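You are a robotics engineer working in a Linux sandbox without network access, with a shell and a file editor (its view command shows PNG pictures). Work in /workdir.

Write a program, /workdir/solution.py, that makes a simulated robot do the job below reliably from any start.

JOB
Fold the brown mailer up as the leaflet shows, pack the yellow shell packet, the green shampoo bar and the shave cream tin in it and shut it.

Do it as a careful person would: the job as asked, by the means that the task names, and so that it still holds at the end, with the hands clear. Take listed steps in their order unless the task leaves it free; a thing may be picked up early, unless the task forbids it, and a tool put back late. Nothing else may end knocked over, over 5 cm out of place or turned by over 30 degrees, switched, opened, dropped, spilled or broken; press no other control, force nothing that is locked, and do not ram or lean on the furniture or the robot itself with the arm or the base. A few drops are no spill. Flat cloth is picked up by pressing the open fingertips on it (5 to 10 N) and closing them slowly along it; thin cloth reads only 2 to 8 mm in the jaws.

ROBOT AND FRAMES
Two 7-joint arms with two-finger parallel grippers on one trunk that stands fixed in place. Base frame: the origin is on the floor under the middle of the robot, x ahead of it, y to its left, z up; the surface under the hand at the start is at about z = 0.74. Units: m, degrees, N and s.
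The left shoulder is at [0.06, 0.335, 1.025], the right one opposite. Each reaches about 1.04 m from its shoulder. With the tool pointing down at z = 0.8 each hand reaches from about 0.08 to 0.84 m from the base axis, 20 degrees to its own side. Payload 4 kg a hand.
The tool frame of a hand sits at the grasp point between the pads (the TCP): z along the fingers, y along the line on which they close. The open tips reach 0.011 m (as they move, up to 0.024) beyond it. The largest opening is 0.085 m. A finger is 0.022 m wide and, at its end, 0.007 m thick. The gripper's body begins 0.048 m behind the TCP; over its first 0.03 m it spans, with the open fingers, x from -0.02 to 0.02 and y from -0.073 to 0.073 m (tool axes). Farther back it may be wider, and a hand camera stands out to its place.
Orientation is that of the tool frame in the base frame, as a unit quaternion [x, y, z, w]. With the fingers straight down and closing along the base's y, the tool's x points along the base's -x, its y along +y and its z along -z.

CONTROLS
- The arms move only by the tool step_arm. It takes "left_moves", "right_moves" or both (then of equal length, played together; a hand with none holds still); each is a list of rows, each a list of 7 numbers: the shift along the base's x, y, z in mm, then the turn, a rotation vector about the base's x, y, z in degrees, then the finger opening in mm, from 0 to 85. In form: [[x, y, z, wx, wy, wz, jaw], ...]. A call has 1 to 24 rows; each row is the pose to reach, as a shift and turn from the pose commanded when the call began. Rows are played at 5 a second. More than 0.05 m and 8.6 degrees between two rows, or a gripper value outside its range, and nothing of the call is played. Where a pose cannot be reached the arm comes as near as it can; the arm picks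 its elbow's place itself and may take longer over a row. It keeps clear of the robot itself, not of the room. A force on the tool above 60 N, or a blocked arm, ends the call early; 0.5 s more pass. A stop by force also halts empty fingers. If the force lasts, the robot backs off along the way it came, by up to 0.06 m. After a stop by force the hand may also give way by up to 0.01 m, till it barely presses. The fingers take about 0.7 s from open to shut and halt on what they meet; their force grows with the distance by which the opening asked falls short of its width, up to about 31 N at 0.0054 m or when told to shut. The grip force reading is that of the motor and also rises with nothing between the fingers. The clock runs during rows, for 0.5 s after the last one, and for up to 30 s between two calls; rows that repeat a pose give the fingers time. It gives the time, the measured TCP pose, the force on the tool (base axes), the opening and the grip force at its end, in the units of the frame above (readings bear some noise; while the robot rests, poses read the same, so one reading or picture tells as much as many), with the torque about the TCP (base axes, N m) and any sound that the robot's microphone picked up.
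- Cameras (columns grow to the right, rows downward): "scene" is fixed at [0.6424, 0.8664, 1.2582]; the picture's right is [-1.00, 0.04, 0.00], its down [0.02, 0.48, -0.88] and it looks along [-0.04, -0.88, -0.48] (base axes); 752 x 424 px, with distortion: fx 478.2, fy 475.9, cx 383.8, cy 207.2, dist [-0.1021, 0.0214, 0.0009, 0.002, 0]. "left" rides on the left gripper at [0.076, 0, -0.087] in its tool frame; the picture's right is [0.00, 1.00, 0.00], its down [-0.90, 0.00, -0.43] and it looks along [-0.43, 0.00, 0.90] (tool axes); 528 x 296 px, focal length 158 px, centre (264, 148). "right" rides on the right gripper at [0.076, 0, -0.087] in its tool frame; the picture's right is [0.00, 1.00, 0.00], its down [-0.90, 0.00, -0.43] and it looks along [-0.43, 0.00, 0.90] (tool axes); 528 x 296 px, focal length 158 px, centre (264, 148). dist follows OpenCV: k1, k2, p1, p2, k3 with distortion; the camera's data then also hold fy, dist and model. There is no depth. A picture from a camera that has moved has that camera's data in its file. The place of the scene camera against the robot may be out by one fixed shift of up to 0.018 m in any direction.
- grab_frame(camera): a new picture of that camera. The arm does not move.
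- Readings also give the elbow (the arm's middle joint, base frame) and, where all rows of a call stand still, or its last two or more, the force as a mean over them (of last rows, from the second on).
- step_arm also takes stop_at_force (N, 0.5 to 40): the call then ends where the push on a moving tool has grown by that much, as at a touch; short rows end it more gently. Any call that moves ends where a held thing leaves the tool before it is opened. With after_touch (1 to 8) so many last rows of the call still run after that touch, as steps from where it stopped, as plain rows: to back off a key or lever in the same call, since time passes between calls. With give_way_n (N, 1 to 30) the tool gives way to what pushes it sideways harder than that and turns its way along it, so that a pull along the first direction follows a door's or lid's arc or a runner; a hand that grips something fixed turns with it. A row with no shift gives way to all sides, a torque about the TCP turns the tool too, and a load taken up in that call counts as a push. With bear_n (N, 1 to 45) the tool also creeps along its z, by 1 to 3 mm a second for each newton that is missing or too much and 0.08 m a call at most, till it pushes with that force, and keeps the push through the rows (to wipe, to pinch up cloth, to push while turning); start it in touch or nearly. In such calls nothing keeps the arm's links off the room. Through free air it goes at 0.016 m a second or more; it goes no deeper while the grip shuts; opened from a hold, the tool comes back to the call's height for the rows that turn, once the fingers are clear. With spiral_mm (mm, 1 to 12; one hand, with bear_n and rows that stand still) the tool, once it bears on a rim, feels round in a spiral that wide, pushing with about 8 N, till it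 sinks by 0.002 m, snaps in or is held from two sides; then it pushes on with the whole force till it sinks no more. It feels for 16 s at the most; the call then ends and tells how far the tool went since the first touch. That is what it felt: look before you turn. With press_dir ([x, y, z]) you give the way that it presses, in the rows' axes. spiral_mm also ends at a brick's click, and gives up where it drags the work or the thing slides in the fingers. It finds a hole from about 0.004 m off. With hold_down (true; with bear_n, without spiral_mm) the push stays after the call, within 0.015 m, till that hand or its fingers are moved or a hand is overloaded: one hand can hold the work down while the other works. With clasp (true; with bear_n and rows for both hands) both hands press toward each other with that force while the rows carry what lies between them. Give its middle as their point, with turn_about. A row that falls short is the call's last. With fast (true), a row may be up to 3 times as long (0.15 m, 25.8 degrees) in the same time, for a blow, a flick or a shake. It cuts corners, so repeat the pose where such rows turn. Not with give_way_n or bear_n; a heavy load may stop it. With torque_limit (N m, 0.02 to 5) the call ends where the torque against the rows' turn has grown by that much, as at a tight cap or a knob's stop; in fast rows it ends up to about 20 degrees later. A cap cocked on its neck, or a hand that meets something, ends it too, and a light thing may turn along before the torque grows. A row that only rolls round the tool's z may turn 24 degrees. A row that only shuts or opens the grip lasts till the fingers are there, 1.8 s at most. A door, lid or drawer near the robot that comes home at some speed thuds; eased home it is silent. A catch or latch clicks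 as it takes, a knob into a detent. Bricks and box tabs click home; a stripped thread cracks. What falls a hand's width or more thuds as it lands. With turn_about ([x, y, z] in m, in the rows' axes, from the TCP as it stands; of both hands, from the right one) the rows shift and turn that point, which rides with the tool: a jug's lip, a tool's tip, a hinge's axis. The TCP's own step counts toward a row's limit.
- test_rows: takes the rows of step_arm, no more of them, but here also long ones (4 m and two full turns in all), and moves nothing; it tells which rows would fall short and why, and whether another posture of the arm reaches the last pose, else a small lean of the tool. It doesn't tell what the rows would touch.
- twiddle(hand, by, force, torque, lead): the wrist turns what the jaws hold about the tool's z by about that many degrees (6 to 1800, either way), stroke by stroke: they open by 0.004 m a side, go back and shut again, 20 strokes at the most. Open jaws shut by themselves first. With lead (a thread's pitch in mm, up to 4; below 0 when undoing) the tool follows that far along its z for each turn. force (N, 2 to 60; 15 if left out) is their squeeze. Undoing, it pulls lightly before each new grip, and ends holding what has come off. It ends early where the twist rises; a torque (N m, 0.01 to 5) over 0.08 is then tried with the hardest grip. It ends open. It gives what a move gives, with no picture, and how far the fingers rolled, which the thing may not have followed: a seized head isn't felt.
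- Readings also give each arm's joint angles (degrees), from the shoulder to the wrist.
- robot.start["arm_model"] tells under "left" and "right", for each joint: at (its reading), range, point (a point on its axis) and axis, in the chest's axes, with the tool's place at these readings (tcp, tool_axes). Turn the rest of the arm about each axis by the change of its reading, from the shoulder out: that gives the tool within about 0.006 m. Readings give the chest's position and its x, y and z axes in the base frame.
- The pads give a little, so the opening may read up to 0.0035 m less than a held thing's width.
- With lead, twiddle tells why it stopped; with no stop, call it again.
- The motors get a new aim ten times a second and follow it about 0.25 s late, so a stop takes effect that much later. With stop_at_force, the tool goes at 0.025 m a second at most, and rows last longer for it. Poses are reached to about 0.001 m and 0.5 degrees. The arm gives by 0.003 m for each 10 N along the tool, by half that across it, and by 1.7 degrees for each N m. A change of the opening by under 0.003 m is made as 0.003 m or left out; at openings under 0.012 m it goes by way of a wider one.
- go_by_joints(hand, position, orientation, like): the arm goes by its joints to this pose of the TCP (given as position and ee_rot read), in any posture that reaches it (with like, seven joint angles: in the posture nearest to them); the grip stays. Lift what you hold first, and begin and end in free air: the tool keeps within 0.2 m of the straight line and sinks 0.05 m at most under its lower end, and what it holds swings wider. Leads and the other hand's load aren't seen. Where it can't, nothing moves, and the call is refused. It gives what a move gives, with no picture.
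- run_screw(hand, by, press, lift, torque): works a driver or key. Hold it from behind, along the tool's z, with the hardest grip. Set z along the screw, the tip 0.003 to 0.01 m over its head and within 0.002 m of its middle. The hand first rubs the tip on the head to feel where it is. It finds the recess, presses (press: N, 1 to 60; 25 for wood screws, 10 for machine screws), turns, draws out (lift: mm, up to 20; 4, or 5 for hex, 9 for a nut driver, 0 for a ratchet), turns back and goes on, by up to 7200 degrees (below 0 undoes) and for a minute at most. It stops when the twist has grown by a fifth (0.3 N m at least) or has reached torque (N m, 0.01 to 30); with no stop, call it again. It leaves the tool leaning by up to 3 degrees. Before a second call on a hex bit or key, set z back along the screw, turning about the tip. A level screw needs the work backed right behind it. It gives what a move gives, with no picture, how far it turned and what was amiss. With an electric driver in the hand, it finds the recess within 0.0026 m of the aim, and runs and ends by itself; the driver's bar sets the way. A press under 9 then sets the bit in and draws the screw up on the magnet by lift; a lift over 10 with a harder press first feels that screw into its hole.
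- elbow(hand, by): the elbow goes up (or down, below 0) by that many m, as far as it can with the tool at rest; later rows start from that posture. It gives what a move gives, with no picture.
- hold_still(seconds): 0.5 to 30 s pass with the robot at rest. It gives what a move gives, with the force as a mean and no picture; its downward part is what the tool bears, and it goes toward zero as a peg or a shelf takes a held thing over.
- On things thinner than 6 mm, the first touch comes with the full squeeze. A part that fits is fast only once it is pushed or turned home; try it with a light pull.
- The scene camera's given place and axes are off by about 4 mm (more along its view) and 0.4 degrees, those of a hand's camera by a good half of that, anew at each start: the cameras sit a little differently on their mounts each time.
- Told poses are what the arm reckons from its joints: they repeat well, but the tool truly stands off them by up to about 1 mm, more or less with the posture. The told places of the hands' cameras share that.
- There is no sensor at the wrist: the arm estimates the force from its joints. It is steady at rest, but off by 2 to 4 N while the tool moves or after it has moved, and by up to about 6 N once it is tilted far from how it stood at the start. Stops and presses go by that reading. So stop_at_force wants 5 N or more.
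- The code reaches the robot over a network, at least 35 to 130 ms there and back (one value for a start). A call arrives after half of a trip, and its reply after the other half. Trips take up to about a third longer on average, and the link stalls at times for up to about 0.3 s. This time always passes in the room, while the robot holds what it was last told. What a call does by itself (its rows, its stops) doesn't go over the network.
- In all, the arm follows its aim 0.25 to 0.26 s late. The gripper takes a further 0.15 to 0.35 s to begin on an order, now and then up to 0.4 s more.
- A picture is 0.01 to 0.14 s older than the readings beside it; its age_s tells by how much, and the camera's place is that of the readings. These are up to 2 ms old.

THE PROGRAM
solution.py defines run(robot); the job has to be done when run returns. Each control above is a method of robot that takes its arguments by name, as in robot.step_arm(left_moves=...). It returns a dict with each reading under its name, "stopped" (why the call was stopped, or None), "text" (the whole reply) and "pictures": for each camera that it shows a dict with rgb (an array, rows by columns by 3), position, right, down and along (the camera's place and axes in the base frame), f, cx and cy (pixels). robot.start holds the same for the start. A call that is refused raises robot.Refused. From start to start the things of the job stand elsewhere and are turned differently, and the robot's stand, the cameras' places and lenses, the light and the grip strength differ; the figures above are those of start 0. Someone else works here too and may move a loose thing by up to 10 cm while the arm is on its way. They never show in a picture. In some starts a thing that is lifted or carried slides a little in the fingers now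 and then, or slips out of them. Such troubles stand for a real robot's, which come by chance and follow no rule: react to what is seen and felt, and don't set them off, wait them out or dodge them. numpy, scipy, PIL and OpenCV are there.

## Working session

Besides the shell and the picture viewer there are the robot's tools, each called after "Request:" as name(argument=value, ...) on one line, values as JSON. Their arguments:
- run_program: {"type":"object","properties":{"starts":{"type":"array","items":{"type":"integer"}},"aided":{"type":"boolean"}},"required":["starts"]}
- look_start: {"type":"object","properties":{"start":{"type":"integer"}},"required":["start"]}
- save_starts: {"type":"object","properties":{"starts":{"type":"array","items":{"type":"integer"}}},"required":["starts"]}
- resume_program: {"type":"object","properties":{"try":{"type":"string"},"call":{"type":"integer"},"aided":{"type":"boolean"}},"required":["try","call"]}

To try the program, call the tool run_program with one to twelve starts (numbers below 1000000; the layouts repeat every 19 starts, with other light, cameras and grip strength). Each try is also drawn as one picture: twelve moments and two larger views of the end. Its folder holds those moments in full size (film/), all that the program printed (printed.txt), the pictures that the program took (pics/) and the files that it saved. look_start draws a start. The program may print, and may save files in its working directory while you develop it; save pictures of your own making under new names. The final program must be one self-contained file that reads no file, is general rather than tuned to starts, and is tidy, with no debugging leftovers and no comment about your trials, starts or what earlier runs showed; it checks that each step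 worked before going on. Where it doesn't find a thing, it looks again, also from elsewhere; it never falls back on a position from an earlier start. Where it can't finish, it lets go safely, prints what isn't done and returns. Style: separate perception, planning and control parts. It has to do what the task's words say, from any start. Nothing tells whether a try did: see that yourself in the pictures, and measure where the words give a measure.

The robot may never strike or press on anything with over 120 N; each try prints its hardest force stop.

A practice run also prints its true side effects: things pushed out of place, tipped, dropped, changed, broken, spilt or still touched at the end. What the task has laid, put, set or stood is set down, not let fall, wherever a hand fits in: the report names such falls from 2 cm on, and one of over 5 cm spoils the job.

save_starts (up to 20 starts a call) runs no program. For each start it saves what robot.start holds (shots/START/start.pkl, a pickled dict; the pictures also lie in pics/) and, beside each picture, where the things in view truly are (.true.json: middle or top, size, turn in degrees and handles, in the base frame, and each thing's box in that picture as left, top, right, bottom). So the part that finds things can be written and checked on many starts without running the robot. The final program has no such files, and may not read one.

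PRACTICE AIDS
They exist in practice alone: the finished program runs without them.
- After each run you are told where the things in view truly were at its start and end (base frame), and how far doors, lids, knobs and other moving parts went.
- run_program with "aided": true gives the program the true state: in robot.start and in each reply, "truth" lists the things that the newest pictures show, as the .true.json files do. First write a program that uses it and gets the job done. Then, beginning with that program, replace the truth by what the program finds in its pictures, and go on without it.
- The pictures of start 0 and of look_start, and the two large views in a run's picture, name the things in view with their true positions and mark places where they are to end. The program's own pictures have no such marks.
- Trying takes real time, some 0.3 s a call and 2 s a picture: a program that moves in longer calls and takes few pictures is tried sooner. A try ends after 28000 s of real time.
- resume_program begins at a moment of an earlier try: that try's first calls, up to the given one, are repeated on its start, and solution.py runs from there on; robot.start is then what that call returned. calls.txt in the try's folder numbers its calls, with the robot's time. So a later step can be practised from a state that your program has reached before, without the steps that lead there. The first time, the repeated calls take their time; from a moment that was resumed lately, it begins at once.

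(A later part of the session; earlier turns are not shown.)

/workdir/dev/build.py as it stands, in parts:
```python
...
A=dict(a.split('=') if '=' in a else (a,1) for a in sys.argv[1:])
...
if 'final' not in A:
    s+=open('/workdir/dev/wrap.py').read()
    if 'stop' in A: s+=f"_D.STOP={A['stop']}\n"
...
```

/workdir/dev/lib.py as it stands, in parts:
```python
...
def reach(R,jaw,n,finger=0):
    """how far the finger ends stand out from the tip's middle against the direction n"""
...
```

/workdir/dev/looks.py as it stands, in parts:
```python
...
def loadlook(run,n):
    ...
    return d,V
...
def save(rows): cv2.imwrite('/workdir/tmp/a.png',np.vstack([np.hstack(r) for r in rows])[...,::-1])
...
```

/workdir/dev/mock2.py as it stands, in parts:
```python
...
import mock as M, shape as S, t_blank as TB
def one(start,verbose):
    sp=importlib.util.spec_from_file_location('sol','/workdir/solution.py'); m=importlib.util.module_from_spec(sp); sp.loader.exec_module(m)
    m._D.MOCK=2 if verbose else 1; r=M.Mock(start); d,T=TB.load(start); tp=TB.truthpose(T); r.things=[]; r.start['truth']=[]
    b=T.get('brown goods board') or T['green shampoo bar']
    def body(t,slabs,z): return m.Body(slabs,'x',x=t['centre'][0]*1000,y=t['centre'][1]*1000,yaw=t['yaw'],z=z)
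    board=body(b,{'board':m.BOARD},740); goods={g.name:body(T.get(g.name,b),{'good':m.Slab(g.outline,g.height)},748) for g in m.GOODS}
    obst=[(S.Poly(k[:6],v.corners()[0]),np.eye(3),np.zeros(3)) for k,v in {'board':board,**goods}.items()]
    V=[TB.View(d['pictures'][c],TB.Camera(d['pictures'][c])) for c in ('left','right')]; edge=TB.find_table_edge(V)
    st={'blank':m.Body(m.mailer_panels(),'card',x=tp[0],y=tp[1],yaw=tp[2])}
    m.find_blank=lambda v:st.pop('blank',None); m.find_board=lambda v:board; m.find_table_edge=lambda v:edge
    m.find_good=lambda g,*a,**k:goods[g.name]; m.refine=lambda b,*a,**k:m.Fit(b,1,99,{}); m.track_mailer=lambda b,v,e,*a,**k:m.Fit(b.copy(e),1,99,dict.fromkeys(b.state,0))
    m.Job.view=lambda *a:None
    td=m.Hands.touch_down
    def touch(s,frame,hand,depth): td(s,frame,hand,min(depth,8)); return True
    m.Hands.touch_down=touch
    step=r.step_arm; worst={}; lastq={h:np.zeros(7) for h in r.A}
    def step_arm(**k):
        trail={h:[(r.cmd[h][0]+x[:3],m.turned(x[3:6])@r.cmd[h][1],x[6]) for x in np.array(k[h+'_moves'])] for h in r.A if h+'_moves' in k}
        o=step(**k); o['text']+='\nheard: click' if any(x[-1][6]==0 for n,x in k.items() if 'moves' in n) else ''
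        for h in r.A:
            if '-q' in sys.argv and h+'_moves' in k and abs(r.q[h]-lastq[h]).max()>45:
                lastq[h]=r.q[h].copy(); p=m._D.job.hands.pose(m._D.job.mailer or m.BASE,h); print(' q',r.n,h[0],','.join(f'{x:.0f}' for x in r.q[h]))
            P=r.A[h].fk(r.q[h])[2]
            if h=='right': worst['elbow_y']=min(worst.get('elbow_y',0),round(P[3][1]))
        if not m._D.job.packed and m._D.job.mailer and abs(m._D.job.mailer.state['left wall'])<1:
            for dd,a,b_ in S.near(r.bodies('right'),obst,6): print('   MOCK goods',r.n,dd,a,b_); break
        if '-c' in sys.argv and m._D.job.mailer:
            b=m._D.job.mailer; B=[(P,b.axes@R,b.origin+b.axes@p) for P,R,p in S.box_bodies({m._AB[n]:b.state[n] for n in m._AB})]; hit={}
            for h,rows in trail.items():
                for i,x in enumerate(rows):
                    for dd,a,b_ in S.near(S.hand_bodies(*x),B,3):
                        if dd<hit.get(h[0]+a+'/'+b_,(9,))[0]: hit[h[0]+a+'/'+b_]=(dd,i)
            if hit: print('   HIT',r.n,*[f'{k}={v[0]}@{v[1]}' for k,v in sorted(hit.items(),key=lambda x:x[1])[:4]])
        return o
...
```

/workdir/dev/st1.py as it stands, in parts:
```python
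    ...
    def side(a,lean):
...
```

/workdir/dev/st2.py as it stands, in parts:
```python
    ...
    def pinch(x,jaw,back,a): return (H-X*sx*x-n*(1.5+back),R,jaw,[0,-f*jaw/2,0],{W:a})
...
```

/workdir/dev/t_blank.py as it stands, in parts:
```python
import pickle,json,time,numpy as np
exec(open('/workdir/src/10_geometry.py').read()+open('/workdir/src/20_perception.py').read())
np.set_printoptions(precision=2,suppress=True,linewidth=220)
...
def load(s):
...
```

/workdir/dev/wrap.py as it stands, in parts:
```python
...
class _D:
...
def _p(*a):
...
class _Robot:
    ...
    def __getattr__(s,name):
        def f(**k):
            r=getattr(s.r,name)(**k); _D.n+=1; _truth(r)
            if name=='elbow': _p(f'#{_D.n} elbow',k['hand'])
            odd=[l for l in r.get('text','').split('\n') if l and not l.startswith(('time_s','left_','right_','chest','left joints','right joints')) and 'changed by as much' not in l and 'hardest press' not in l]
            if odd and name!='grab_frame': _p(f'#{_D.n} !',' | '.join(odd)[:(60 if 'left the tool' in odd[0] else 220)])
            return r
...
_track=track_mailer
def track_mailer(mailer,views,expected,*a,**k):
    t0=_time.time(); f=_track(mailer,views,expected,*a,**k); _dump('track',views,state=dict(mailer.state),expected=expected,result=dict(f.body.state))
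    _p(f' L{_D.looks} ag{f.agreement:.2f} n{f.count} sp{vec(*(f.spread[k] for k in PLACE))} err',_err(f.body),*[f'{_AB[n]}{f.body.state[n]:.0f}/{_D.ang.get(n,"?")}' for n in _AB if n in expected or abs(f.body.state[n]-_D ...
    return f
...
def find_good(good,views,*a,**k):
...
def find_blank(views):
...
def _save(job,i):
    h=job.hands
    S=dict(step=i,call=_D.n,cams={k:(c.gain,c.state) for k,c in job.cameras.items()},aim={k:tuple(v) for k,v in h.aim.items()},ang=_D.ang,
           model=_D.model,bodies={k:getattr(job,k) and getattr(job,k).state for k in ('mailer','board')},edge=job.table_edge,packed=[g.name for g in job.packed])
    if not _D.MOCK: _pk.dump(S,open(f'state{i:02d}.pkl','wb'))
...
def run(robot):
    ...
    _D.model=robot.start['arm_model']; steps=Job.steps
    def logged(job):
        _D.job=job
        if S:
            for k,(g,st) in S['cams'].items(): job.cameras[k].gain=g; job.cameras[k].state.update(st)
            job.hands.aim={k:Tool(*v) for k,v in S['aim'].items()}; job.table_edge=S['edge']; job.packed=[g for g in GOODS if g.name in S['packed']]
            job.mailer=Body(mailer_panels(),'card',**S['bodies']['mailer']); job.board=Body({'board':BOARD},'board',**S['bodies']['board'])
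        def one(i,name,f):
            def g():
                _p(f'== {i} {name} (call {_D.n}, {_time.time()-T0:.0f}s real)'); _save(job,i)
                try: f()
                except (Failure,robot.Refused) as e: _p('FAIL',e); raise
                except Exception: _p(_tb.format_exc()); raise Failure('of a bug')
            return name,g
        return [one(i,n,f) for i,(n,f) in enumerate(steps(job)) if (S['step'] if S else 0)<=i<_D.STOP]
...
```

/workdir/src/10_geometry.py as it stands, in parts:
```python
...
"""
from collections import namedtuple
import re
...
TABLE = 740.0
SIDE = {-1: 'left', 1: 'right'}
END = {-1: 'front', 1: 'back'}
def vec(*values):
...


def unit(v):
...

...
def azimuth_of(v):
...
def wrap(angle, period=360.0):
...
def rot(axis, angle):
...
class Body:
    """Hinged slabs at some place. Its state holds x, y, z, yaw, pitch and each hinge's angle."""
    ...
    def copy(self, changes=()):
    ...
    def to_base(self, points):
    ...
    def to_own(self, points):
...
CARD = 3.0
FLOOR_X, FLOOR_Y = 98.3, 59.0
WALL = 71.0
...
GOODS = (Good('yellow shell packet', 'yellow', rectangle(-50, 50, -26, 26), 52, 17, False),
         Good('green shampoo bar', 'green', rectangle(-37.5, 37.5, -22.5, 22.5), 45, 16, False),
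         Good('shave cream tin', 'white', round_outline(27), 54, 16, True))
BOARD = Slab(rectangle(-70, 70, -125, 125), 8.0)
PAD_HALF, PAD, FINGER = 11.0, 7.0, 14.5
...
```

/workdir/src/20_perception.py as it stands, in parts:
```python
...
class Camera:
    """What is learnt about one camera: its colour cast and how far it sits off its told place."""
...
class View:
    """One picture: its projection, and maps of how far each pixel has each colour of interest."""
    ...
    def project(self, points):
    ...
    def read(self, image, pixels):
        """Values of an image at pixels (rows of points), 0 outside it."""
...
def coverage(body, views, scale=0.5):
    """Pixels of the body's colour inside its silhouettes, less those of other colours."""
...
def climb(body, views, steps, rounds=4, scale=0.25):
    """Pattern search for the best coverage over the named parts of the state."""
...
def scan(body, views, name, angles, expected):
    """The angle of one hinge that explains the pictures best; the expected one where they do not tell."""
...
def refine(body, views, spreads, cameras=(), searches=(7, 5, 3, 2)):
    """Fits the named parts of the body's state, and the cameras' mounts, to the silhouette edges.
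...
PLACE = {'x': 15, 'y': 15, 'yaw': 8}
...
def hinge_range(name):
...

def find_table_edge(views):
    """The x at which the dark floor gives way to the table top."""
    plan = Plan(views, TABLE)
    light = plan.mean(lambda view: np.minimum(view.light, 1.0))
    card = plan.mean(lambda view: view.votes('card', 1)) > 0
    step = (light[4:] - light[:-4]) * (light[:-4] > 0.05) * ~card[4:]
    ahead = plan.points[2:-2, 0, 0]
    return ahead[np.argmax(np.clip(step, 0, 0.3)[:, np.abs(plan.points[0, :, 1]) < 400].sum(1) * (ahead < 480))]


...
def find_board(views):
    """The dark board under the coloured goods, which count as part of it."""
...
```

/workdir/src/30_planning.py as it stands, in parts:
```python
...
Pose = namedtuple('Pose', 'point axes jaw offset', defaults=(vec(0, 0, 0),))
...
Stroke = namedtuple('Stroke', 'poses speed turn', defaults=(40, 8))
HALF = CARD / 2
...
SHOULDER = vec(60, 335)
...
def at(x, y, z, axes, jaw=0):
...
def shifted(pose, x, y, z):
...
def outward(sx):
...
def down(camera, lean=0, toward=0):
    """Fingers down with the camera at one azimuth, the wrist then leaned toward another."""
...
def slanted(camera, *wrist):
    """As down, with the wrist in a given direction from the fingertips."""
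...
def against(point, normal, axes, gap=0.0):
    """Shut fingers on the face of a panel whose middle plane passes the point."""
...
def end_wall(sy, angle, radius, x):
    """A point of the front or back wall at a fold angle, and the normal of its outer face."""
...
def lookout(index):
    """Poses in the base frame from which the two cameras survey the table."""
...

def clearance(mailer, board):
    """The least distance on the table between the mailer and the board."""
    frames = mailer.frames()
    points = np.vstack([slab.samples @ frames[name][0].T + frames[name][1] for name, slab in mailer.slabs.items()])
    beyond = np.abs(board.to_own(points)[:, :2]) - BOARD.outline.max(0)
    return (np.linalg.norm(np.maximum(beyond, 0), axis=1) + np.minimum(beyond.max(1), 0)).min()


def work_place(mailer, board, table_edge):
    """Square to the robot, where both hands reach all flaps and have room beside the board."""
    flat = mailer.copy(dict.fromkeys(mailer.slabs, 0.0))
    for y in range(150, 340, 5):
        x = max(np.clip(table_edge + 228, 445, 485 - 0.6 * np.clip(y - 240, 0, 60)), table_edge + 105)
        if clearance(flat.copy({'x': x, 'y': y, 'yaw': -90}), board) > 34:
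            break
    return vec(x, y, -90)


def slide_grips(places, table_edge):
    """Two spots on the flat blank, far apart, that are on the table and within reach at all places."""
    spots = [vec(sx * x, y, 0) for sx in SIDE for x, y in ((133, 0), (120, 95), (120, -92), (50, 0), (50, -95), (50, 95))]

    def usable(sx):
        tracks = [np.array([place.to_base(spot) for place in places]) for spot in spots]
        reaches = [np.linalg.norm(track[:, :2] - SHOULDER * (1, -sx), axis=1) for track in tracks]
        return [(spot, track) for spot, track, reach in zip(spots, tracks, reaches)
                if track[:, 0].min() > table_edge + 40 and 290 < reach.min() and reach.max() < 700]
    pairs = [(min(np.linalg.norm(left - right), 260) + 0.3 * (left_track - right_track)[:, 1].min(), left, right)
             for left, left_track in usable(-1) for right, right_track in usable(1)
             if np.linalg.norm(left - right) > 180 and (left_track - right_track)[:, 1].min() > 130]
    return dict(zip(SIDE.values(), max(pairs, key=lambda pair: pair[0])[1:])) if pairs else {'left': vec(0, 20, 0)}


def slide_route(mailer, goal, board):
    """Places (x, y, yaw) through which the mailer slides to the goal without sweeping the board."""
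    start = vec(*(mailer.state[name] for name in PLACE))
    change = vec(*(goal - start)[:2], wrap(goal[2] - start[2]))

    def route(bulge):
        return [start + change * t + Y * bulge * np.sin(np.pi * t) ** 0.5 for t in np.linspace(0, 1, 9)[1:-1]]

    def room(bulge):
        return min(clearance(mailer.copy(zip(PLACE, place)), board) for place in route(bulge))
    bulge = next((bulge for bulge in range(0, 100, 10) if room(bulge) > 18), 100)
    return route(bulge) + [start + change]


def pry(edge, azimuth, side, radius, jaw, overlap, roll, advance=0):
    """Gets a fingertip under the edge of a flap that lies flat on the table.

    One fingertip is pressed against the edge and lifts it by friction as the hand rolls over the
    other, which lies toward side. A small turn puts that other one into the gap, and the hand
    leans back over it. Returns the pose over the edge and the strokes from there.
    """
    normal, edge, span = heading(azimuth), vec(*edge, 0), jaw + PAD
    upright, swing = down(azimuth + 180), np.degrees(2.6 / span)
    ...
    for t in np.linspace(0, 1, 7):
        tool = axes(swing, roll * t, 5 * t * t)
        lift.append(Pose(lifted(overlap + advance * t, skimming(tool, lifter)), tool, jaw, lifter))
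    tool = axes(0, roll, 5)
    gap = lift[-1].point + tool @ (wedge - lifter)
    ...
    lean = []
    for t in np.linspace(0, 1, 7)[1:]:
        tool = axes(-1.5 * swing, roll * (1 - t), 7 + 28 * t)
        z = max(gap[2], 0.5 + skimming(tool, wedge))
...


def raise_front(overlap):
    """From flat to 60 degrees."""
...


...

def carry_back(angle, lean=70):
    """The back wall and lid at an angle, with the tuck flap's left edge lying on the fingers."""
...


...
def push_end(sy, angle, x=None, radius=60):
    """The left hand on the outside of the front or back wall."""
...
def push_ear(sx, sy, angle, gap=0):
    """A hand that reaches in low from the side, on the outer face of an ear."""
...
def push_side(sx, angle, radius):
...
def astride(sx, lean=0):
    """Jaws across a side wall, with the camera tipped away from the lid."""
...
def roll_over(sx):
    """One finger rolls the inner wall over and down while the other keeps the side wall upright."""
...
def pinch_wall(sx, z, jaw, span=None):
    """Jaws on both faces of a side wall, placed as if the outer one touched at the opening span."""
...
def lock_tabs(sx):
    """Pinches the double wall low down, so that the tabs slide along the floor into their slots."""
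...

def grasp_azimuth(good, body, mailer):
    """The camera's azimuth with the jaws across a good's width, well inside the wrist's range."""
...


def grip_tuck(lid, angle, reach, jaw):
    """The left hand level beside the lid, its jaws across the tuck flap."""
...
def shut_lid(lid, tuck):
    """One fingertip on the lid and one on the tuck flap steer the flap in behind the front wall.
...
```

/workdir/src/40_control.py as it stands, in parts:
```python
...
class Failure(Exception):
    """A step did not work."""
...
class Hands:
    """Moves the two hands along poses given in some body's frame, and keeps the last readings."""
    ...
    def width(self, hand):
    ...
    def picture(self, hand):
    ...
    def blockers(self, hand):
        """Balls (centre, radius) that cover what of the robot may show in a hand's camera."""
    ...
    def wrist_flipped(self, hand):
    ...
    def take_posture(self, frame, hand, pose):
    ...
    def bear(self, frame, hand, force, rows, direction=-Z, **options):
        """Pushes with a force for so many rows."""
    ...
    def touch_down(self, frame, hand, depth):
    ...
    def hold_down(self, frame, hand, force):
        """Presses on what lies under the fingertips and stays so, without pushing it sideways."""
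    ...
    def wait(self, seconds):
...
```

```bash
cd /workdir; cp -r src tmp/src_v1; python3 - <<'E'
import re
p='src/30_planning.py'; s=open(p).read()
a=s.index('def work_place('); b=s.index('def slide_route(')
s=s[:a]+'''def work_place(mailer, board, table_edge):
    """Square to the robot, where both hands reach all flaps and have room beside the board.

    While the lid lies flat, the blank stays near the table's edge, clear of what stands behind it.
    """
    if mailer.state['back'] < 70:
        x, room, yaw = np.clip(table_edge + 240, 445, 490), 16, -90
        shape = mailer.copy(dict.fromkeys(mailer.slabs, 0.0))
    else:
        x, room, yaw, shape = 500, 40, mailer.state['yaw'], mailer
    places = [vec(x, y, yaw) for y in range(160, 400, 5)]
    return next((place for place in places if clearance(shape.copy(zip(PLACE, place)), board) > room), places[-1])


def slide_grips(places, table_edge):
    """A spot for each hand on flat panels, far apart, on the table and within reach at all places."""
    spots = [(133, 0), (205, 0), (120, 95), (50, 95)] + [(120, -92), (50, -95)] * (places[0].state['front'] < 10)
    spots = [vec(sx * x, y, 0) for sx in SIDE for x, y in spots] + [vec(x, 190, 0) for x in (-50, 50)]

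    def usable(sx):
        tracks = [np.array([place.to_base(spot) for place in places]) for spot in spots]
        reaches = [np.linalg.norm(track[:, :2] - SHOULDER * (1, -sx), axis=1) for track in tracks]
        return [(spot, track) for spot, track, reach in zip(spots, tracks, reaches)
                if track[:, 0].min() > table_edge + 50 and 290 < reach.min() and reach.max() < 700]

    def worth(left, right, gap):
        return min(np.linalg.norm(left - right), 260) + 0.3 * min(gap, 260) - 0.3 * np.linalg.norm(left + right)
    pairs = [(left, right, (left_track - right_track)[:, 1].min())
             for left, left_track in usable(-1) for right, right_track in usable(1)]
    pairs = [pair for pair in pairs if pair[2] > 160]
    return dict(zip(SIDE.values(), max(pairs, key=lambda pair: worth(*pair)))) if pairs else None


'''+s[b:]
s=s.replace('''    return route(bulge) + [start + change]
''','''    return [mailer.copy(zip(PLACE, place)) for place in route(bulge) + [start + change]]


def slide_stretch(mailer, goal, board, table_edge):
    """The longest first part of the way to the goal that one pair of grips can do, and these grips."""
    places = slide_route(mailer, goal, board)
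    for count in range(len(places), 0, -1):
        grips = slide_grips([mailer] + places[:count], table_edge)
        if grips:
            return places[:count], grips
    return None, None
''')
s=s.replace('def pry(edge, azimuth, side, radius, jaw, overlap, roll, advance=0):','def pry(edge, azimuth, side, radius, jaw, overlap, roll, advance=0, last_roll=0):')
s=s.replace('tool = axes(-1.5 * swing, roll * (1 - t), 7 + 28 * t)','tool = axes(-1.5 * swing, roll + (last_roll - roll) * t, 7 + 28 * t)')
a=s.index('def raise_front('); b=s.index('def carry_back(')
s=s[:a]+'''def before_front(lean):
    """The right hand leaning toward the robot, and aside to keep its wrist off the left shoulder."""
    return rot(X, lean) @ down(90, 14, 0)


def raise_front(overlap):
    """From flat to 60 degrees."""
    ready, strokes = pry((22, -FLOOR_Y - WALL), 270, X, WALL, 30, overlap, 12, last_roll=12)
    under, axes = strokes[-1].poses[-1], before_front(38)
    poses = [Pose(under.point + vec(0, 3, 6), axes, 0, vec(PAD_HALF, 0, under.offset[2] - 3))]
    for angle in (30, 40, 52):
        point, normal = end_wall(-1, angle, WALL, 50)
        poses.append(Pose(point + normal * HALF, axes, 0, vec(PAD_HALF, 0, -13)))
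    return ready, strokes + [Stroke(poses + [push_front(60)])]


def push_front(angle):
    return against(*end_wall(-1, angle, 60, 35), before_front(max(30, 44 - angle / 10)))


'''+s[b:]
s=s.replace('''def clearance(mailer, board):''','''def beside(sx, azimuth, jaw=14, distance=240):
    """A hand upright and clear of the mailer, on its own side."""
    return at(sx * distance, -30, 130, down(azimuth), jaw)


def floor_hold(sx):
    """The way down between the walls to the floor, with the wrist leaning away from the other arm."""
    on_floor = at(46 * sx, -4, 12, down(outward(sx), 8, outward(sx)), 14)
    return [shifted(on_floor, 90 * sx, -15, 105), shifted(on_floor, 12 * sx, -8, 90),
            shifted(on_floor, 7 * sx, 0, 48), on_floor]


def rim_hold(sx):
    on_rim = at(102 * sx, -18, 82, down(outward(sx), 25, outward(sx)), 60)
    return [shifted(on_rim, 100 * sx, -2, 45), shifted(on_rim, 15 * sx, 0, 22), on_rim]


def clearance(mailer, board):''')
s=s.replace('''def grasp_azimuth(''','''def leave_wall(sx):
    """Up and out of the pinch."""
    return [at(95 * sx, -25, 84, astride(sx), 24), at(110 * sx, -25, 100, astride(sx, 20), 24)]


def over_strip(sx):
    """Shut fingers just over the top of a side wall."""
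    return at(95 * sx, -3, 88, astride(sx, 20))


def grasp_azimuth(''')
open(p,'w').write(s)

p='src/20_perception.py'; s=open(p).read()
a=s.index('def track_mailer('); b=s.index('def find_table_edge(')
s=s[:a]+'''def search_mailer(mailer, views):
    """The mailer, in its known shape, where it covers the most card within a hand's length."""
    offsets = np.arange(-120, 121, 30)
    moved = [mailer.copy({'x': mailer.state['x'] + x, 'y': mailer.state['y'] + y}) for x in offsets for y in offsets]
    moved.sort(key=lambda body: -coverage(body, views, 0.25))
    return max((climb(body, views, {'x': 16, 'y': 16, 'yaw': 12}) for body in moved[:3]), key=lambda best: best[0])[1]


def track_mailer(mailer, views, expected):
    """Fits the mailer anew. expected names the hinges that were worked on and their likely angles."""
    def fitted(body):
        for name, angle in expected.items():
            body = body.copy({name: scan(body, views, name, hinge_range(name), angle)})
        free = {name: 5 for name in body.slabs if body.state[name] or name in expected}
        return refine(body, views, {**PLACE, **free})
    mailer = mailer.copy(expected)
    fit = fitted(mailer)
    if fit.agreement < 0.6:
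        elsewhere = fitted(search_mailer(mailer, views))
        if elsewhere.agreement > fit.agreement + 0.1 and elsewhere.count > fit.count:
            return elsewhere
    return fit


'''+s[b:]
open(p,'w').write(s)
E
cat > src/50_job.py <<'E'


# ======================================================================================
# The job
# ======================================================================================

BASE = Body({}, None)


def ear(sx, sy):
    return f'{SIDE[sx]} {END[sy]} ear'


class Job:
    """The leaflet's steps. One hand holds the mailer down while the other folds.

    Each step does what is left of it, so that it can be begun anew after a mishap.
    """

    def __init__(self, robot):
        self.hands = Hands(robot)
        self.cameras = {hand: Camera(robot.start['pictures'][hand]) for hand in self.hands.arms}
        self.first_views = [self.view(hand, robot.start['pictures'][hand]) for hand in self.cameras]
        self.mailer = self.board = self.table_edge = None
        self.holds = {}
        self.unsure = set()
        self.packed = []

    def steps(self):
        return [('find the mailer and the goods', self.survey),
                ('slide the mailer to where both hands reach it', self.square_up),
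                ('fold the front wall up', self.fold_front),
                ('fold the back wall up', self.fold_back),
                ('crease both walls', self.crease_walls),
                *((f'fold the {SIDE[sx]} ears in', partial(self.fold_ears, sx)) for sx in (-1, 1)),
                *((f'roll the {SIDE[sx]} wall over', partial(self.close_side, sx)) for sx in (1, -1)),
                *((f'pack the {good.name}', partial(self.pack, good)) for good in GOODS),
                ('fold the tuck flap in', self.fold_tuck),
                *((f'fold the {SIDE[sx]} wing in', partial(self.fold_wing, sx)) for sx in (-1, 1)),
                ('shut the lid', self.shut)]

    # ---- Shared moves and looks ----

    def move(self, speed=40, turn=8, **paths):
        self.hands.move(self.mailer, paths, speed, turn)

    def travel(self, **paths):
        self.hands.travel(self.mailer, paths)

    def play(self, hand, strokes):
        for poses, speed, turn in strokes:
            self.hands.move(self.mailer, {hand: poses}, speed, turn)

    def view(self, hand, picture=None):
        return View(picture or self.hands.picture(hand), self.cameras[hand], self.hands.blockers(hand))

    def views(self):
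        return [self.view(hand) for hand in self.cameras]

    def angle(self, hinge):
        return self.mailer.state[hinge]

    def look(self, expected=(), leeway=15):
        """Finds the mailer again; expected gives the likely angles of hinges that were worked on."""
        before, fit = self.mailer, track_mailer(self.mailer, self.views(), dict(expected))
        if fit.agreement < 0.35 or fit.count < 15:
            raise Failure('the mailer cannot be made out')
        self.mailer = fit.body
        if np.linalg.norm(self.mailer.origin - before.origin) > leeway:
            raise Failure('the mailer has moved')

    def stand_by(self, sx, azimuth, jaw=14, distance=240):
        """Brings a hand upright beside the mailer, turning it the way round that its wrist allows."""
        hand = SIDE[sx]
        self.release(hand)
        start = 90 + wrap(azimuth_of(self.hands.pose(self.mailer, hand).axes[:, 0]) - 90)
        self.travel(**{hand: [beside(sx, start, jaw, distance)]})
        if self.hands.wrist_flipped(hand):
            start = 90
            self.travel(**{hand: [shifted(self.hands.pose(self.mailer, hand), 40 * sx, -10, 130)]})
            self.hands.take_posture(self.mailer, hand, shifted(beside(sx, start, jaw, distance), 40 * sx, -10, 130))
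        self.travel(**{hand: [beside(sx, angle, jaw, distance) for angle in ((start + azimuth) / 2, azimuth)]})

    def hold(self, hand, route, force=30):
        """Presses the mailer to the table under the end of a route."""
        self.travel(**{hand: route[:-1]})
        self.look()
        self.travel(**{hand: route[-1:]})
        self.holds[hand] = route
        self.hands.hold_down(self.mailer, hand, force)

    def release(self, hand):
        if hand in self.holds:
            self.travel(**{hand: self.holds.pop(hand)[::-1]})

    def hold_box(self, sx, route, force=30):
        """The hand of one side holds the box at the work place, and the other stands by."""
        hand = SIDE[sx]
        if self.centre(sx) or hand not in self.holds:
            self.stand_by(-sx, outward(sx))
            self.stand_by(sx, outward(sx))
            self.hold(hand, route, force)

    def raise_flap(self, hand, hinge, angle, plan, overlaps):
        """Pries a flat flap up, with another overlap each time it slips off."""
        self.unsure = {hinge}
        for overlap in overlaps:
            ready, strokes = plan(overlap)
            self.travel(**{hand: [shifted(ready, 0, 0, 50)]})
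            self.look()
            self.travel(**{hand: [shifted(ready, 0, 0, 20), ready]})
            self.play(hand, strokes)
            self.look({hinge: angle})
            if self.angle(hinge) > angle - 20:
                return
            self.move(**{hand: [shifted(self.hands.pose(self.mailer, hand), 0, 0, 30)]})
        raise Failure(f'the {hinge} panel does not lift')

    def let_go(self):
        """Sets down what is carried, and draws both hands back and up."""
        if self.hands.carrying:
            self.hands.carrying = False
            self.hands.touch_down(BASE, 'right', 150)
        self.holds = {}
        for hand in self.cameras:
            here = self.hands.pose(BASE, hand)
            loose = here._replace(jaw=min(self.hands.width(hand) + 10, 85))
            clear = shifted(loose, *(-80 * here.axes[:, 2]))
            self.hands.move(BASE, {hand: [loose] * 3 + [clear, shifted(clear, 0, 0, 40)]}, 20)

    def regroup(self):
        """After a mishap: clears the hands and takes a fresh look at the mailer from above."""
        self.let_go()
        if self.mailer:
            for sx in SIDE:
                self.stand_by(sx, 90, 85)
            self.travel(**{hand: [at(200 * sx, -70, 210, down(90 + 45 * sx), 85)] for sx, hand in SIDE.items()})
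            self.look({hinge: self.angle(hinge) for hinge in self.unsure}, np.inf)

    # ---- Getting ready ----

    def survey(self):
        for hand, pose in lookout(0).items():
            self.hands.take_posture(BASE, hand, pose)
        for attempt in range(3):
            self.hands.travel(BASE, {hand: [pose] for hand, pose in lookout(attempt).items()})
            views = self.views()
            blank = find_blank(views)
            views += self.first_views
            if blank:
                blank = refine(blank, views, PLACE, self.cameras.values()).body
                self.board, self.table_edge = find_board(views), find_table_edge(views)
                if self.board:
                    self.mailer = blank
                    return
        raise Failure('the mailer or the goods are not in sight')

    def off_place(self):
        """The work place, if the mailer is too far from it."""
        goal = work_place(self.mailer, self.board, self.table_edge)
        x, y, yaw = vec(*(self.angle(name) for name in PLACE)) - goal
        return goal if abs(x) > 20 or not -9 < y < 20 or abs(wrap(yaw)) > 5 else None

    def square_up(self):
        """Slides the blank into place; views of it from all round show how each camera sits on its hand."""
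        self.slide_blank()
        views = []
        for azimuth, x in ((180, 150), (0, 240)):
            self.travel(left=[at(-190, 20, 130, down(90), 85), at(-x, 20, 110, down(azimuth), 85)],
                        right=[at(190, 0, 130, down(90), 85), at(x, 0, 110, down(180 - azimuth), 85)])
            self.look()
            views += self.views()
        self.mailer = refine(self.mailer, views, PLACE, self.cameras.values()).body

    def slide_blank(self):
        """Drags the blank to the work place under the fingertips of both hands."""
        def over(z):
            return {hand: [Pose(BASE.to_own(self.mailer.to_base(spot + Z * z)), down(0), 0)]
                    for hand, spot in grips.items()}
        for _ in range(7):
            goal = self.off_place()
            if goal is None:
                return
            places, grips = slide_stretch(self.mailer, goal, self.board, self.table_edge)
            if not grips:
                break
            for hand in grips:
                self.release(hand)
            self.hands.travel(BASE, over(120))
            self.look()
            self.hands.travel(BASE, over(8))
            self.drag(grips, places)
            self.hands.travel(BASE, over(140))
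            self.look(leeway=np.inf)
        raise Failure('the mailer does not slide into place')

    def centre(self, sx):
        """Drags the box to the work place by its floor, if need be; tells whether it was."""
        for attempt in range(3):
            goal = self.off_place()
            if goal is None:
                return attempt > 0
            hand, place = SIDE[sx], self.mailer.copy(zip(PLACE, goal))
            self.stand_by(-sx, outward(sx), distance=240 + max(0, -sx * self.mailer.to_own(place.origin)[0]))
            self.stand_by(sx, outward(sx))
            self.hold(hand, floor_hold(sx), 10)
            self.drag([hand], [place])
            self.release(hand)
            self.look(leeway=np.inf)
        return True

    def drag(self, hands, places):
        """The fingertips press lightly on the mailer and take it along, a little farther for the arms' give."""
        self.hands.move(BASE, {hand: [self.hands.pose(BASE, hand)] * 5 for hand in hands}, bear_n=10)
        paths = {}
        for hand in hands:
            spot, here = self.hands.pose(self.mailer, hand).point, self.hands.pose(BASE, hand)
            points = [BASE.to_own(place.to_base(spot)) for place in places]
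            points += [points[-1] + 5 * unit(points[-1] - here.point)] * 2
            paths[hand] = [here._replace(point=point) for point in points]
        self.hands.move(BASE, paths, 10, bear_n=10, press_dir=[0, 0, -1])
        self.mailer = places[-1]

    # ---- Front and back wall ----

    def fold_front(self):
        self.slide_blank()
        holder = at(5, 25, 12, down(90, 20, 90), 85)
        self.travel(left=[shifted(holder, -60, 20, 110)], right=[at(140, -130, 110, down(90), 30)])
        self.hold('left', [shifted(holder, 0, 20, 100), shifted(holder, 0, 10, 50), holder])
        if self.angle('front') < 30:
            self.raise_flap('right', 'front', 60, raise_front, (7, 9, 5.5, 8))
        else:
            ready = push_front(self.angle('front') - 12)
            self.travel(right=[shifted(ready, 0, -25, 60), shifted(ready, 0, -25, 0)])
        self.move(right=[push_front(angle) for angle in (75, 90, 105, 120, 135)])
        self.move(right=[push_front(angle) for angle in (140, 145, 150, 154, 158)])
        self.hands.wait(4)
        self.travel(right=[push_front(angle) for angle in (140, 120, 100, 75)] + [at(60, -110, 100, before_front(20))])
        self.look({'front': 86, ear(-1, -1): -20, ear(1, -1): -20})
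        if self.angle('front') < 60:
            raise Failure('the front wall does not stay up')

    def fold_back(self):
        """Lifts the back wall by the tuck flap's edge, which leaves the lid's own creases unbent."""
        self.release('left')
        self.slide_blank()
        if self.angle('back') > 30:
            return
        on_floor = at(0, 0, 12, down(90, 20, 270), 85)
        self.travel(left=[at(-110, 230, 90, down(0), 16)], right=[at(60, -110, 110, on_floor.axes, 85)])
        self.hold('right', [shifted(on_floor, 20, -40, 98), shifted(on_floor, 0, -40, 98), on_floor], 35)
        self.raise_flap('left', 'back', 50, raise_back, (4.5, 6, 3.5, 7))
        self.move(turn=5, left=[carry_back(angle) for angle in (65, 80, 88)])
        self.travel(left=[carry_back(angle) for angle in (75, 60, 45, 30)] + [shifted(carry_back(30), -70, 0, 0)])
        self.look({'back': 40, 'lid': 2})
        if self.angle('back') < 30:
            raise Failure('the back wall does not stay up')

    def crease_walls(self):
        self.release('right')
        self.unsure = {'back', 'front'}
        on_flap = at(200, 0, 12, down(0, 20, 0), 85)
        self.hold('right', [shifted(on_flap, 20, -30, 110), shifted(on_flap, 0, -15, 60), on_flap])
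        start = self.angle('back') - 10
        self.travel(left=[shifted(carry_back(start), -70, 0, 0), carry_back(start)])
        self.move(left=[carry_back(angle) for angle in (55, 70, 85, 100, 118) if angle > start]
                  + [push_end(1, 120, -55, 200), push_end(1, 120)])
        self.crease(1)
        behind, before = push_end(1, 0).axes, push_end(-1, 0).axes
        self.move(left=[push_end(1, 60, -30), at(-30, 120, 55, behind), at(-200, 120, 60, behind),
                        at(-205, 0, 90, slanted(0, -0.5, 0, 0.85)), at(-60, -95, 95, before)]
                  + [push_end(-1, angle, radius=62) for angle in (66, 85, 100, 112)])
        self.crease(-1)
        self.travel(left=[at(-30, -85, 100, before), at(-190, -60, 100, before)])
        self.look({'front': 98, 'back': 98, 'lid': -6, **{ear(sx, sy): -44 for sx in SIDE for sy in END}})
        if min(self.angle('front'), self.angle('back')) < 75:
            raise Failure('the front or back wall does not stay up')
        self.release('right')

    def crease(self, sy):
        """Presses a wall far over, so that it springs back no farther than upright."""
        self.move(left=[push_end(sy, angle) for angle in (120, 128, 135, 140, 146)])
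        for _ in range(3):
            self.hands.bear(self.mailer, 'left', 28, 18, (0, -0.36 * sy, -0.93))
        self.move(left=[push_end(sy, angle) for angle in (150, 135, 120, 100, 80)])

    # ---- Ears and side walls ----

    def fold_ears(self, sx):
        """The holding hand also keeps the walls from leaning in, where the ears would dig into the card."""
        hand, ears = SIDE[sx], {ear(sx, sy): sy for sy in (1, -1)}
        self.hold_box(-sx, floor_hold(-sx))
        self.unsure = set(ears)
        lookout_pose = at(190 * sx, 0, 45, down(outward(-sx), 45, outward(sx)))
        self.travel(**{hand: [lookout_pose]})
        self.look({'front': min(self.angle('front'), 90), 'back': min(self.angle('back'), 90)})
        for _ in range(3):
            for name, sy in ears.items():
                if self.angle(name) < 60:
                    self.fold_ear(sx, sy)
            self.travel(**{hand: [lookout_pose]})
            self.look({**dict.fromkeys(ears, 80), 'front': 85, 'back': 85})
            if min(map(self.angle, ears)) >= 60:
                return
        raise Failure(f'the {hand} ears do not stay in')

    def fold_ear(self, sx, sy):
        hand, start = SIDE[sx], int(np.clip(self.angle(ear(sx, sy)) + 9, -40, 60))
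        ready, clear = push_ear(sx, sy, start, 22), push_ear(sx, sy, 80, 6)
        self.travel(**{hand: [shifted(ready, 60 * sx, 0, 15), ready]})
        self.move(**{hand: [push_ear(sx, sy, angle) for angle in (*range(start, 130, 20), 135, 150)]})
        self.hands.wait(3)
        self.move(**{hand: [push_ear(sx, sy, 125), push_ear(sx, sy, 105), clear, shifted(clear, 65 * sx, 0, 15)]})

    def close_side(self, sx):
        hand = SIDE[sx]
        wall, strip, inner = (f'{hand} {name}' for name in ('wall', 'strip', 'inner wall'))
        self.hold_box(-sx, floor_hold(-sx))
        self.raise_flap(hand, wall, 55, partial(raise_side, sx), (6, 8, 4.5, 7))
        self.move(**{hand: [push_side(sx, *step) for step in ((65, 100), (75, 70), (85, 60), (92, 60))]})
        self.hands.wait(2)
        clicks = self.hands.clicks
        self.play(hand, roll_over(sx) + lock_tabs(sx))
        self.move(4, **{hand: [pinch_wall(sx, 11, 24, 10)] * 4})
        self.travel(**{hand: leave_wall(sx)})
        self.mailer = self.mailer.copy({wall: 90, strip: 93, inner: 86, ear(sx, -1): 90, ear(sx, 1): 90})
        for force in (22, 32):
            if self.hands.clicks == clicks:
                self.travel(**{hand: [shifted(over_strip(sx), 0, -10, 12), over_strip(sx)]})
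                self.hands.bear(self.mailer, hand, force, 14)
                self.travel(**{hand: [shifted(over_strip(sx), 10 * sx, -20, 15)]})
        self.stand_by(sx, outward(-sx))
        self.look({wall: 90, 'front': 88, 'back': 88})
        if self.hands.clicks == clicks:
            raise Failure(f'the tabs of the {hand} wall do not click in')

    # ---- Packing ----

    def pack(self, good):
        self.unsure = set()
        self.centre(1)
        if self.holds:
            self.stand_by(-1, 0, 60, 200)
            self.stand_by(1, 180, 85)
        for _ in range(5):
            body = self.locate(good)
            try:
                if self.is_inside(body) or (self.pick(good, body) and self.stow(good)):
                    return self.packed.append(good)
            except Dropped:
                self.hands.carrying = False
                here = self.hands.pose(self.mailer, 'right')
                self.travel(right=[Pose(vec(*here.point[:2], 130), here.axes, 70)])
        raise Failure(f'the {good.name} cannot be picked up')

    def is_inside(self, body):
        return (np.abs(self.mailer.to_own(body.origin)[:2]) < (90, 57)).all()

    def locate(self, good):
        """Looks for a good over the board, then on the way to the mailer and in it."""
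        board = self.mailer.to_own(self.board.origin)
        for x, y, _ in (board, board / 2, (0, -20, 0)):
            self.travel(right=[at(x + 30, y, 170, down(180), 85)])
            body = find_good(good, [self.view('right')], TABLE + BOARD.thickness)
            if body:
                return body
        raise Failure(f'the {good.name} is not in sight')

    def pick(self, good, body):
        def over(z, jaw=good.width + 14):
            return Pose(self.mailer.to_own(body.origin) + Z * z, down(grasp_azimuth(good, body, self.mailer)), jaw)
        for height in (100, 40):
            self.travel(right=[over(height, 85)])
            body = find_good(good, [self.view('right')], body.state['z'], body.origin, 40)
            if body is None:
                return False
        self.travel(right=[over(30)])
        self.move(15, right=[over(3)])
        grip = good.width - 3
        self.move(right=[over(3, good.width + 6)] + [over(3, grip)] * 4)
        self.hands.carrying = True
        self.move(30, right=[over(22, grip), over(100, grip)])
        return True

    def stow(self, good):
        """Sets the good down in the middle of the mailer, on those that are in it."""
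        axes, grip = down(270), good.width - 3
        pile = CARD + sum(other.height for other in self.packed)
        here = self.hands.pose(self.mailer, 'right')
        halfway = (azimuth_of(here.axes[:, 0]) % 360 + 225) / 2
        self.move(30, right=[at(*(here.point + vec(210, -30, 115)) / 2, down(halfway), grip),
                             at(210, -30, 115, down(225), grip)])
        self.look(leeway=np.inf)
        self.move(30, right=[at(80, -20, 115, axes, grip), at(0, -8, 115, axes, grip), at(0, 0, 85, axes, grip)])
        self.move(15, right=[at(0, 0, pile + 14, axes, grip), at(0, 4, pile + 9, axes, grip)])
        self.hands.move(self.mailer, {'right': [at(0, 4, pile - 3, axes, grip)]}, 3, stop_at_force=6)
        self.hands.carrying = False
        here = self.hands.pose(self.mailer, 'right')
        wide = here._replace(jaw=good.width + 10)
        out = [here._replace(jaw=good.width + 4), wide, wide, shifted(wide, 0, -2, 20), at(0, -8, 115, axes, wide.jaw)]
        self.hands.travel(self.mailer, {'right': out}, 25)
        self.move(right=[at(80, -20, 120, axes, 85), at(210, -30, 130, down(200), 85)])
        return True

    # ---- The lid ----

    def fold_tuck(self):
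        self.unsure = {'lid', 'tuck'}
        self.hold_box(1, rim_hold(1), 25)
        self.travel(left=[at(-220, 30, 200, down(180, 50, 180), 40), grip_tuck(self.angle('lid'), 0, 170, 40)])
        self.look({'lid': -7})
        lid = self.angle('lid')
        self.travel(left=[grip_tuck(lid, 0, 100, 40)])
        self.move(left=[grip_tuck(lid, 0, 56, jaw) for jaw in (40, 20, 0, 0, 0, 0)])
        self.move(turn=6, left=[grip_tuck(lid, angle, 56, 0) for angle in range(0, 121, 15)])
        self.hands.wait(2)
        self.move(left=[grip_tuck(lid, angle, 56, 0) for angle in (120, 103, 87, 70)]
                  + [grip_tuck(lid, 70, reach, 35) for reach in (56, 56, 56, 56, 100, 170)])
        self.mailer = self.mailer.copy({'tuck': 67})

    def fold_wing(self, sx):
        hand = SIDE[sx]
        self.unsure = {'lid', f'{hand} wing'}
        self.hold_box(-sx, rim_hold(-sx), 25)
        self.travel(**{hand: [shifted(fold_wing(sx, self.angle('lid'))[0], 60 * sx, 0, 15)]})
        self.look({'lid': -7, 'tuck': 67})
        ready, strokes, way_out = fold_wing(sx, self.angle('lid'))
        self.travel(**{hand: [ready]})
        self.play(hand, strokes)
        self.hands.wait(4)
        self.play(hand, [way_out])
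        self.look({f'{hand} wing': 97})

    def shut(self):
        self.unsure = {'lid', 'tuck'}
        self.hold_box(-1, rim_hold(-1), 25)
        ready = shut_lid(self.angle('lid'), self.angle('tuck'))[0]
        self.travel(right=[at(200, 40, 230, down(0, 30, 0), 62), shifted(ready, 100, 0, 15)])
        self.look({'lid': -7, 'tuck': 67})
        ready, strokes = shut_lid(self.angle('lid'), self.angle('tuck'))
        self.travel(right=[shifted(ready, 0, 0, 15), ready])
        self.play('right', strokes)
        self.hands.bear(self.mailer, 'right', 15, 12)
        self.move(8, right=[shifted(self.hands.pose(self.mailer, 'right'), 0, 0, 40)])
        self.travel(right=[at(120, -80, 150, down(0), 85)])
        self.release('left')
        self.look({'lid': 90, 'tuck': 88})
        if self.angle('lid') < 84:
            raise Failure('the lid does not stay shut')


def attempt(job, name, step, refusal):
    """Does a step; after a mishap, looks afresh and takes it up again. Tells whether it got done."""
    for repeat in range(3):
        try:
            if repeat:
                job.regroup()
            step()
            return True
        except (Failure, refusal) as error:
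            print(f'Trying to {name}: {error}.')
    return False


def run(robot):
    job = Job(robot)
    todo = job.steps()
    while todo and attempt(job, *todo[0], robot.Refused):
        todo.pop(0)
    if not todo:
        print('The mailer is folded, packed and shut.')
        return
    print('Not done: ' + '; '.join(name for name, _ in todo) + '.')
    try:
        job.let_go()
    except (Failure, robot.Refused) as error:
        print(f'The hands could not be drawn clear: {error}.')
E
sed -i 's/^from collections import namedtuple/from collections import namedtuple\nfrom functools import partial/' src/10_geometry.py
python3 - <<'E'
p='/workdir/dev/mock2.py'; s=open(p).read()
s=s.replace("        if not m._D.job.packed","""        if trail:
            n=len(next(iter(trail.values()))); best=(999,)
            for i in sorted({*range(0,n,3),n-1}):
                for h in trail: q0[h]=r.A[h].ik(q0[h],*trail[h][i][:2])[0]
                L,R=(segs(r.A[h],q0[h]) for h in ('left','right'))
                best=min(best,*((round(sd(L[a],R[b])-RAD[a]-RAD[b]),a,b,i) for a in L for b in R))
            if best[0]<25: print('   MOCK arms',r.n,*best)
        if not m._D.job.packed""")
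s=s.replace("        o=step(**k);","        q0={h:r.q[h].copy() for h in r.A}; o=step(**k);")
s=s.replace("def one(start","""RAD={'up':46,'fore':46,'wrist':44,'grip':42,'cam':35}
def segs(A,q):
    tcp,R,P,_=A.fk(q); z=R[:,2]; x=R[:,0]
    return {'up':(P[1],P[3]),'fore':(P[3],P[5]),'wrist':(P[5],tcp-z*140),'grip':(tcp-z*140,tcp-z*60),'cam':(tcp-z*150+x*50,tcp-z*95+x*75)}
def sd(a,b):
    t=np.linspace(0,1,15)[:,None]; p=a[0]+t*(a[1]-a[0]); q=b[0]+t*(b[1]-b[0]); return np.linalg.norm(p[:,None]-q[None],axis=2).min()
def one(start""")
s=s.replace("    td=m.Hands.touch_down","    m.Hands.wait=lambda s,t:None\n    td=m.Hands.touch_down")
open(p,'w').write(s)
p='/workdir/dev/wrap.py'; s=open(p).read()
s=s.replace("            if odd and name!='grab_frame'","            if odd and 'would meet' in odd[0]: _p('   joints',r['left_joint angles'],r['right_joint angles'])\n            if odd and name not in('grab_frame','elbow')")
s=s.replace("packed=[g.name for g in job.packed])","packed=[g.name for g in job.packed],holds={h:[tuple(p) for p in r] for h,r in job.holds.items()})")
s=s.replace("            job.mailer=Body(mailer","            job.holds={h:[Pose(*p) for p in r] for h,r in S['holds'].items()}\n            job.mailer=Body(mailer")
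s=s.replace("_p(f'== {i} {name} (call {_D.n}, {_time.time()-T0:.0f}s real)'); _save(job,i)","_p(f'== {i} {name} (call {_D.n}, {_time.time()-T0:.0f}s real)')\n                if i not in seen: _save(job,i); seen.add(i)")
s=s.replace("    def logged(job):\n","    seen=set()\n    def logged(job):\n")
open(p,'w').write(s)
E
python3 dev/build.py; (python3 dev/mock2.py 10 7 > tmp/m1.txt 2>&1 & python3 dev/mock2.py 3 12 > tmp/m2.txt 2>&1; wait); cat tmp/m1.txt tmp/m2.txt | cut -c1-1500
```

```text
START 10 [500. 170.] t=557 calls=283 {'elbow_y': -378} elbows 7 == 2  | arms 26 18 wrist cam 4 |== 3  | 41 left reach row 9 21mm 1deg q=[ -24. 92. 106. 4. -173. 115. 102.] | 43 left reach row 4 155mm 3deg q=[ -25. 89. 105. 4. -173. 115. 99.] | 45 left reach row 11 31mm 6deg q=[ -29. 96. 108. 4. -173. 113. 107.] |== 4  | 52 left reach row 4 14mm 3deg q=[ -24. 96. 107. 4. -173. 111. 105.] | 53 left reach row 0 4mm 1deg q=[ -24. 95. 107. 4. -173. 114. 104.] | 61 left reach row 6 5mm 3deg q=[-23. 79. -8. 15. -3. 115. 108.] |== 5  | 91 left reach row 3 7mm 2deg q=[-39. 93. -45. 12. -1. 115. 125.]
START 7 [500. 160.] t=562 calls=287 {'elbow_y': -379} elbows 6 == 2  | arms 32 18 wrist cam 4 |== 3  | 49 left reach row 11 9mm 2deg q=[ -24. 99. -173. 4. 106. 108. 103.] |== 4  | 56 left reach row 1 2mm 0deg q=[ -21. 99. -173. 4. 106. 107. 102.]
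START 3 [500. 160.] t=552 calls=281 {'elbow_y': -380} elbows 11 == 2  | arms 28 18 wrist cam 4 |== 4  | 61 left reach row 17 14mm 2deg q=[-53. 75. -89. 143. 94. 48. -5.] | 67 left reach row 4 4mm 1deg q=[-40. 41. -50. 143. -1. -4. 92.]
START 12 [490. 160.] t=523 calls=263 {'elbow_y': -388} elbows 9 == 2  | arms 27 18 wrist cam 4 |== 4  | 53 left elbow [433. 471. 891.]
```

```bash
cd /workdir; cat dev/looks.py | head -26; python3 - <<'E'
import sys; sys.argv=['x']; sys.path.insert(0,'dev')
import pickle,glob
for r in ('7','3','10','1','12'):
    S=pickle.load(open(f'runs/041_start{r}/state01.pkl','rb')); print(r,S['edge'])
E
```

```text
import pickle,glob,sys,numpy as np
exec(''.join(open(f).read() for f in sorted(glob.glob('/workdir/src/*.py'))))
np.set_printoptions(precision=1,suppress=True,linewidth=220)
def loadlook(run,n):
    f=run if n is None else glob.glob(f'/workdir/runs/{run}/look{n:03d}_*.pkl')[0]
    d=pickle.load(open(f,'rb')); V=[]
    for pic,bl,gain,st in d['views']:
        pic=dict(pic,rgb=cv2.imdecode(pic['rgb'],1)); c=Camera.__new__(Camera); c.gain=gain; c.state=st
        v=View(pic,c,bl); v.rgb=pic['rgb']; V.append(v)
    return d,V
def draw(v,b,k=1.5,maps=False):
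    im=cv2.resize(v.rgb if not maps else (np.dstack([v.shade[b.colour].clip(0,1)]*2+[~v.known])*255).astype(np.uint8),None,fx=k,fy=k,interpolation=cv2.INTER_CUBIC)
    if not maps: im[cv2.resize(v.known.astype(np.uint8),None,fx=k,fy=k)==0]//=np.array([1,1,1],np.uint8)
    o=Outline(b,v,2); P=v.project(o.placed(b)); e=o.misfit(b)
    for p,f,ee in zip(P,o.found,e): cv2.circle(im,tuple(np.round((p+.5)*k-.5).astype(int)),1,(0,255,0) if f and abs(ee)<1.3 else (255,0,0),-1)
    return im
def save(rows): cv2.imwrite('/workdir/tmp/a.png',np.vstack([np.hstack(r) for r in rows])[...,::-1])
if __name__=='__main__':
    rows=[]
    for a in sys.argv[1:]:
        if a[0]=='-': continue
        run,n=a.split(':'); d,V=loadlook(run,int(n)); b=Body(mailer_panels(),'card',**d['result'])
        rows.append([draw(v,b,1.3) for v in V])
        if '-m' in sys.argv: rows.append([draw(v,b,1.3,True) for v in V])
    save(rows)
7 361.0
3 184.0
10 262.0
1 262.0
12 313.0
```

```bash
cd /workdir; python3 - <<'E'
import sys; sys.path.insert(0,'dev')
from looks import *
rows=[]
for run,e in (('041_start7',361),('041_start3',184)):
    d,V=loadlook(run,1); v=V[0]; im=v.rgb.copy()
    for x,c in ((e,(255,0,0)),(e+24,(0,255,0))):
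        for p in v.project([[x,y,740] for y in range(-200,700,25)]): cv2.circle(im,tuple(np.round(p).astype(int)),1,c,-1)
    rows.append(im)
save([rows])
E
```

```text
(no output)
```

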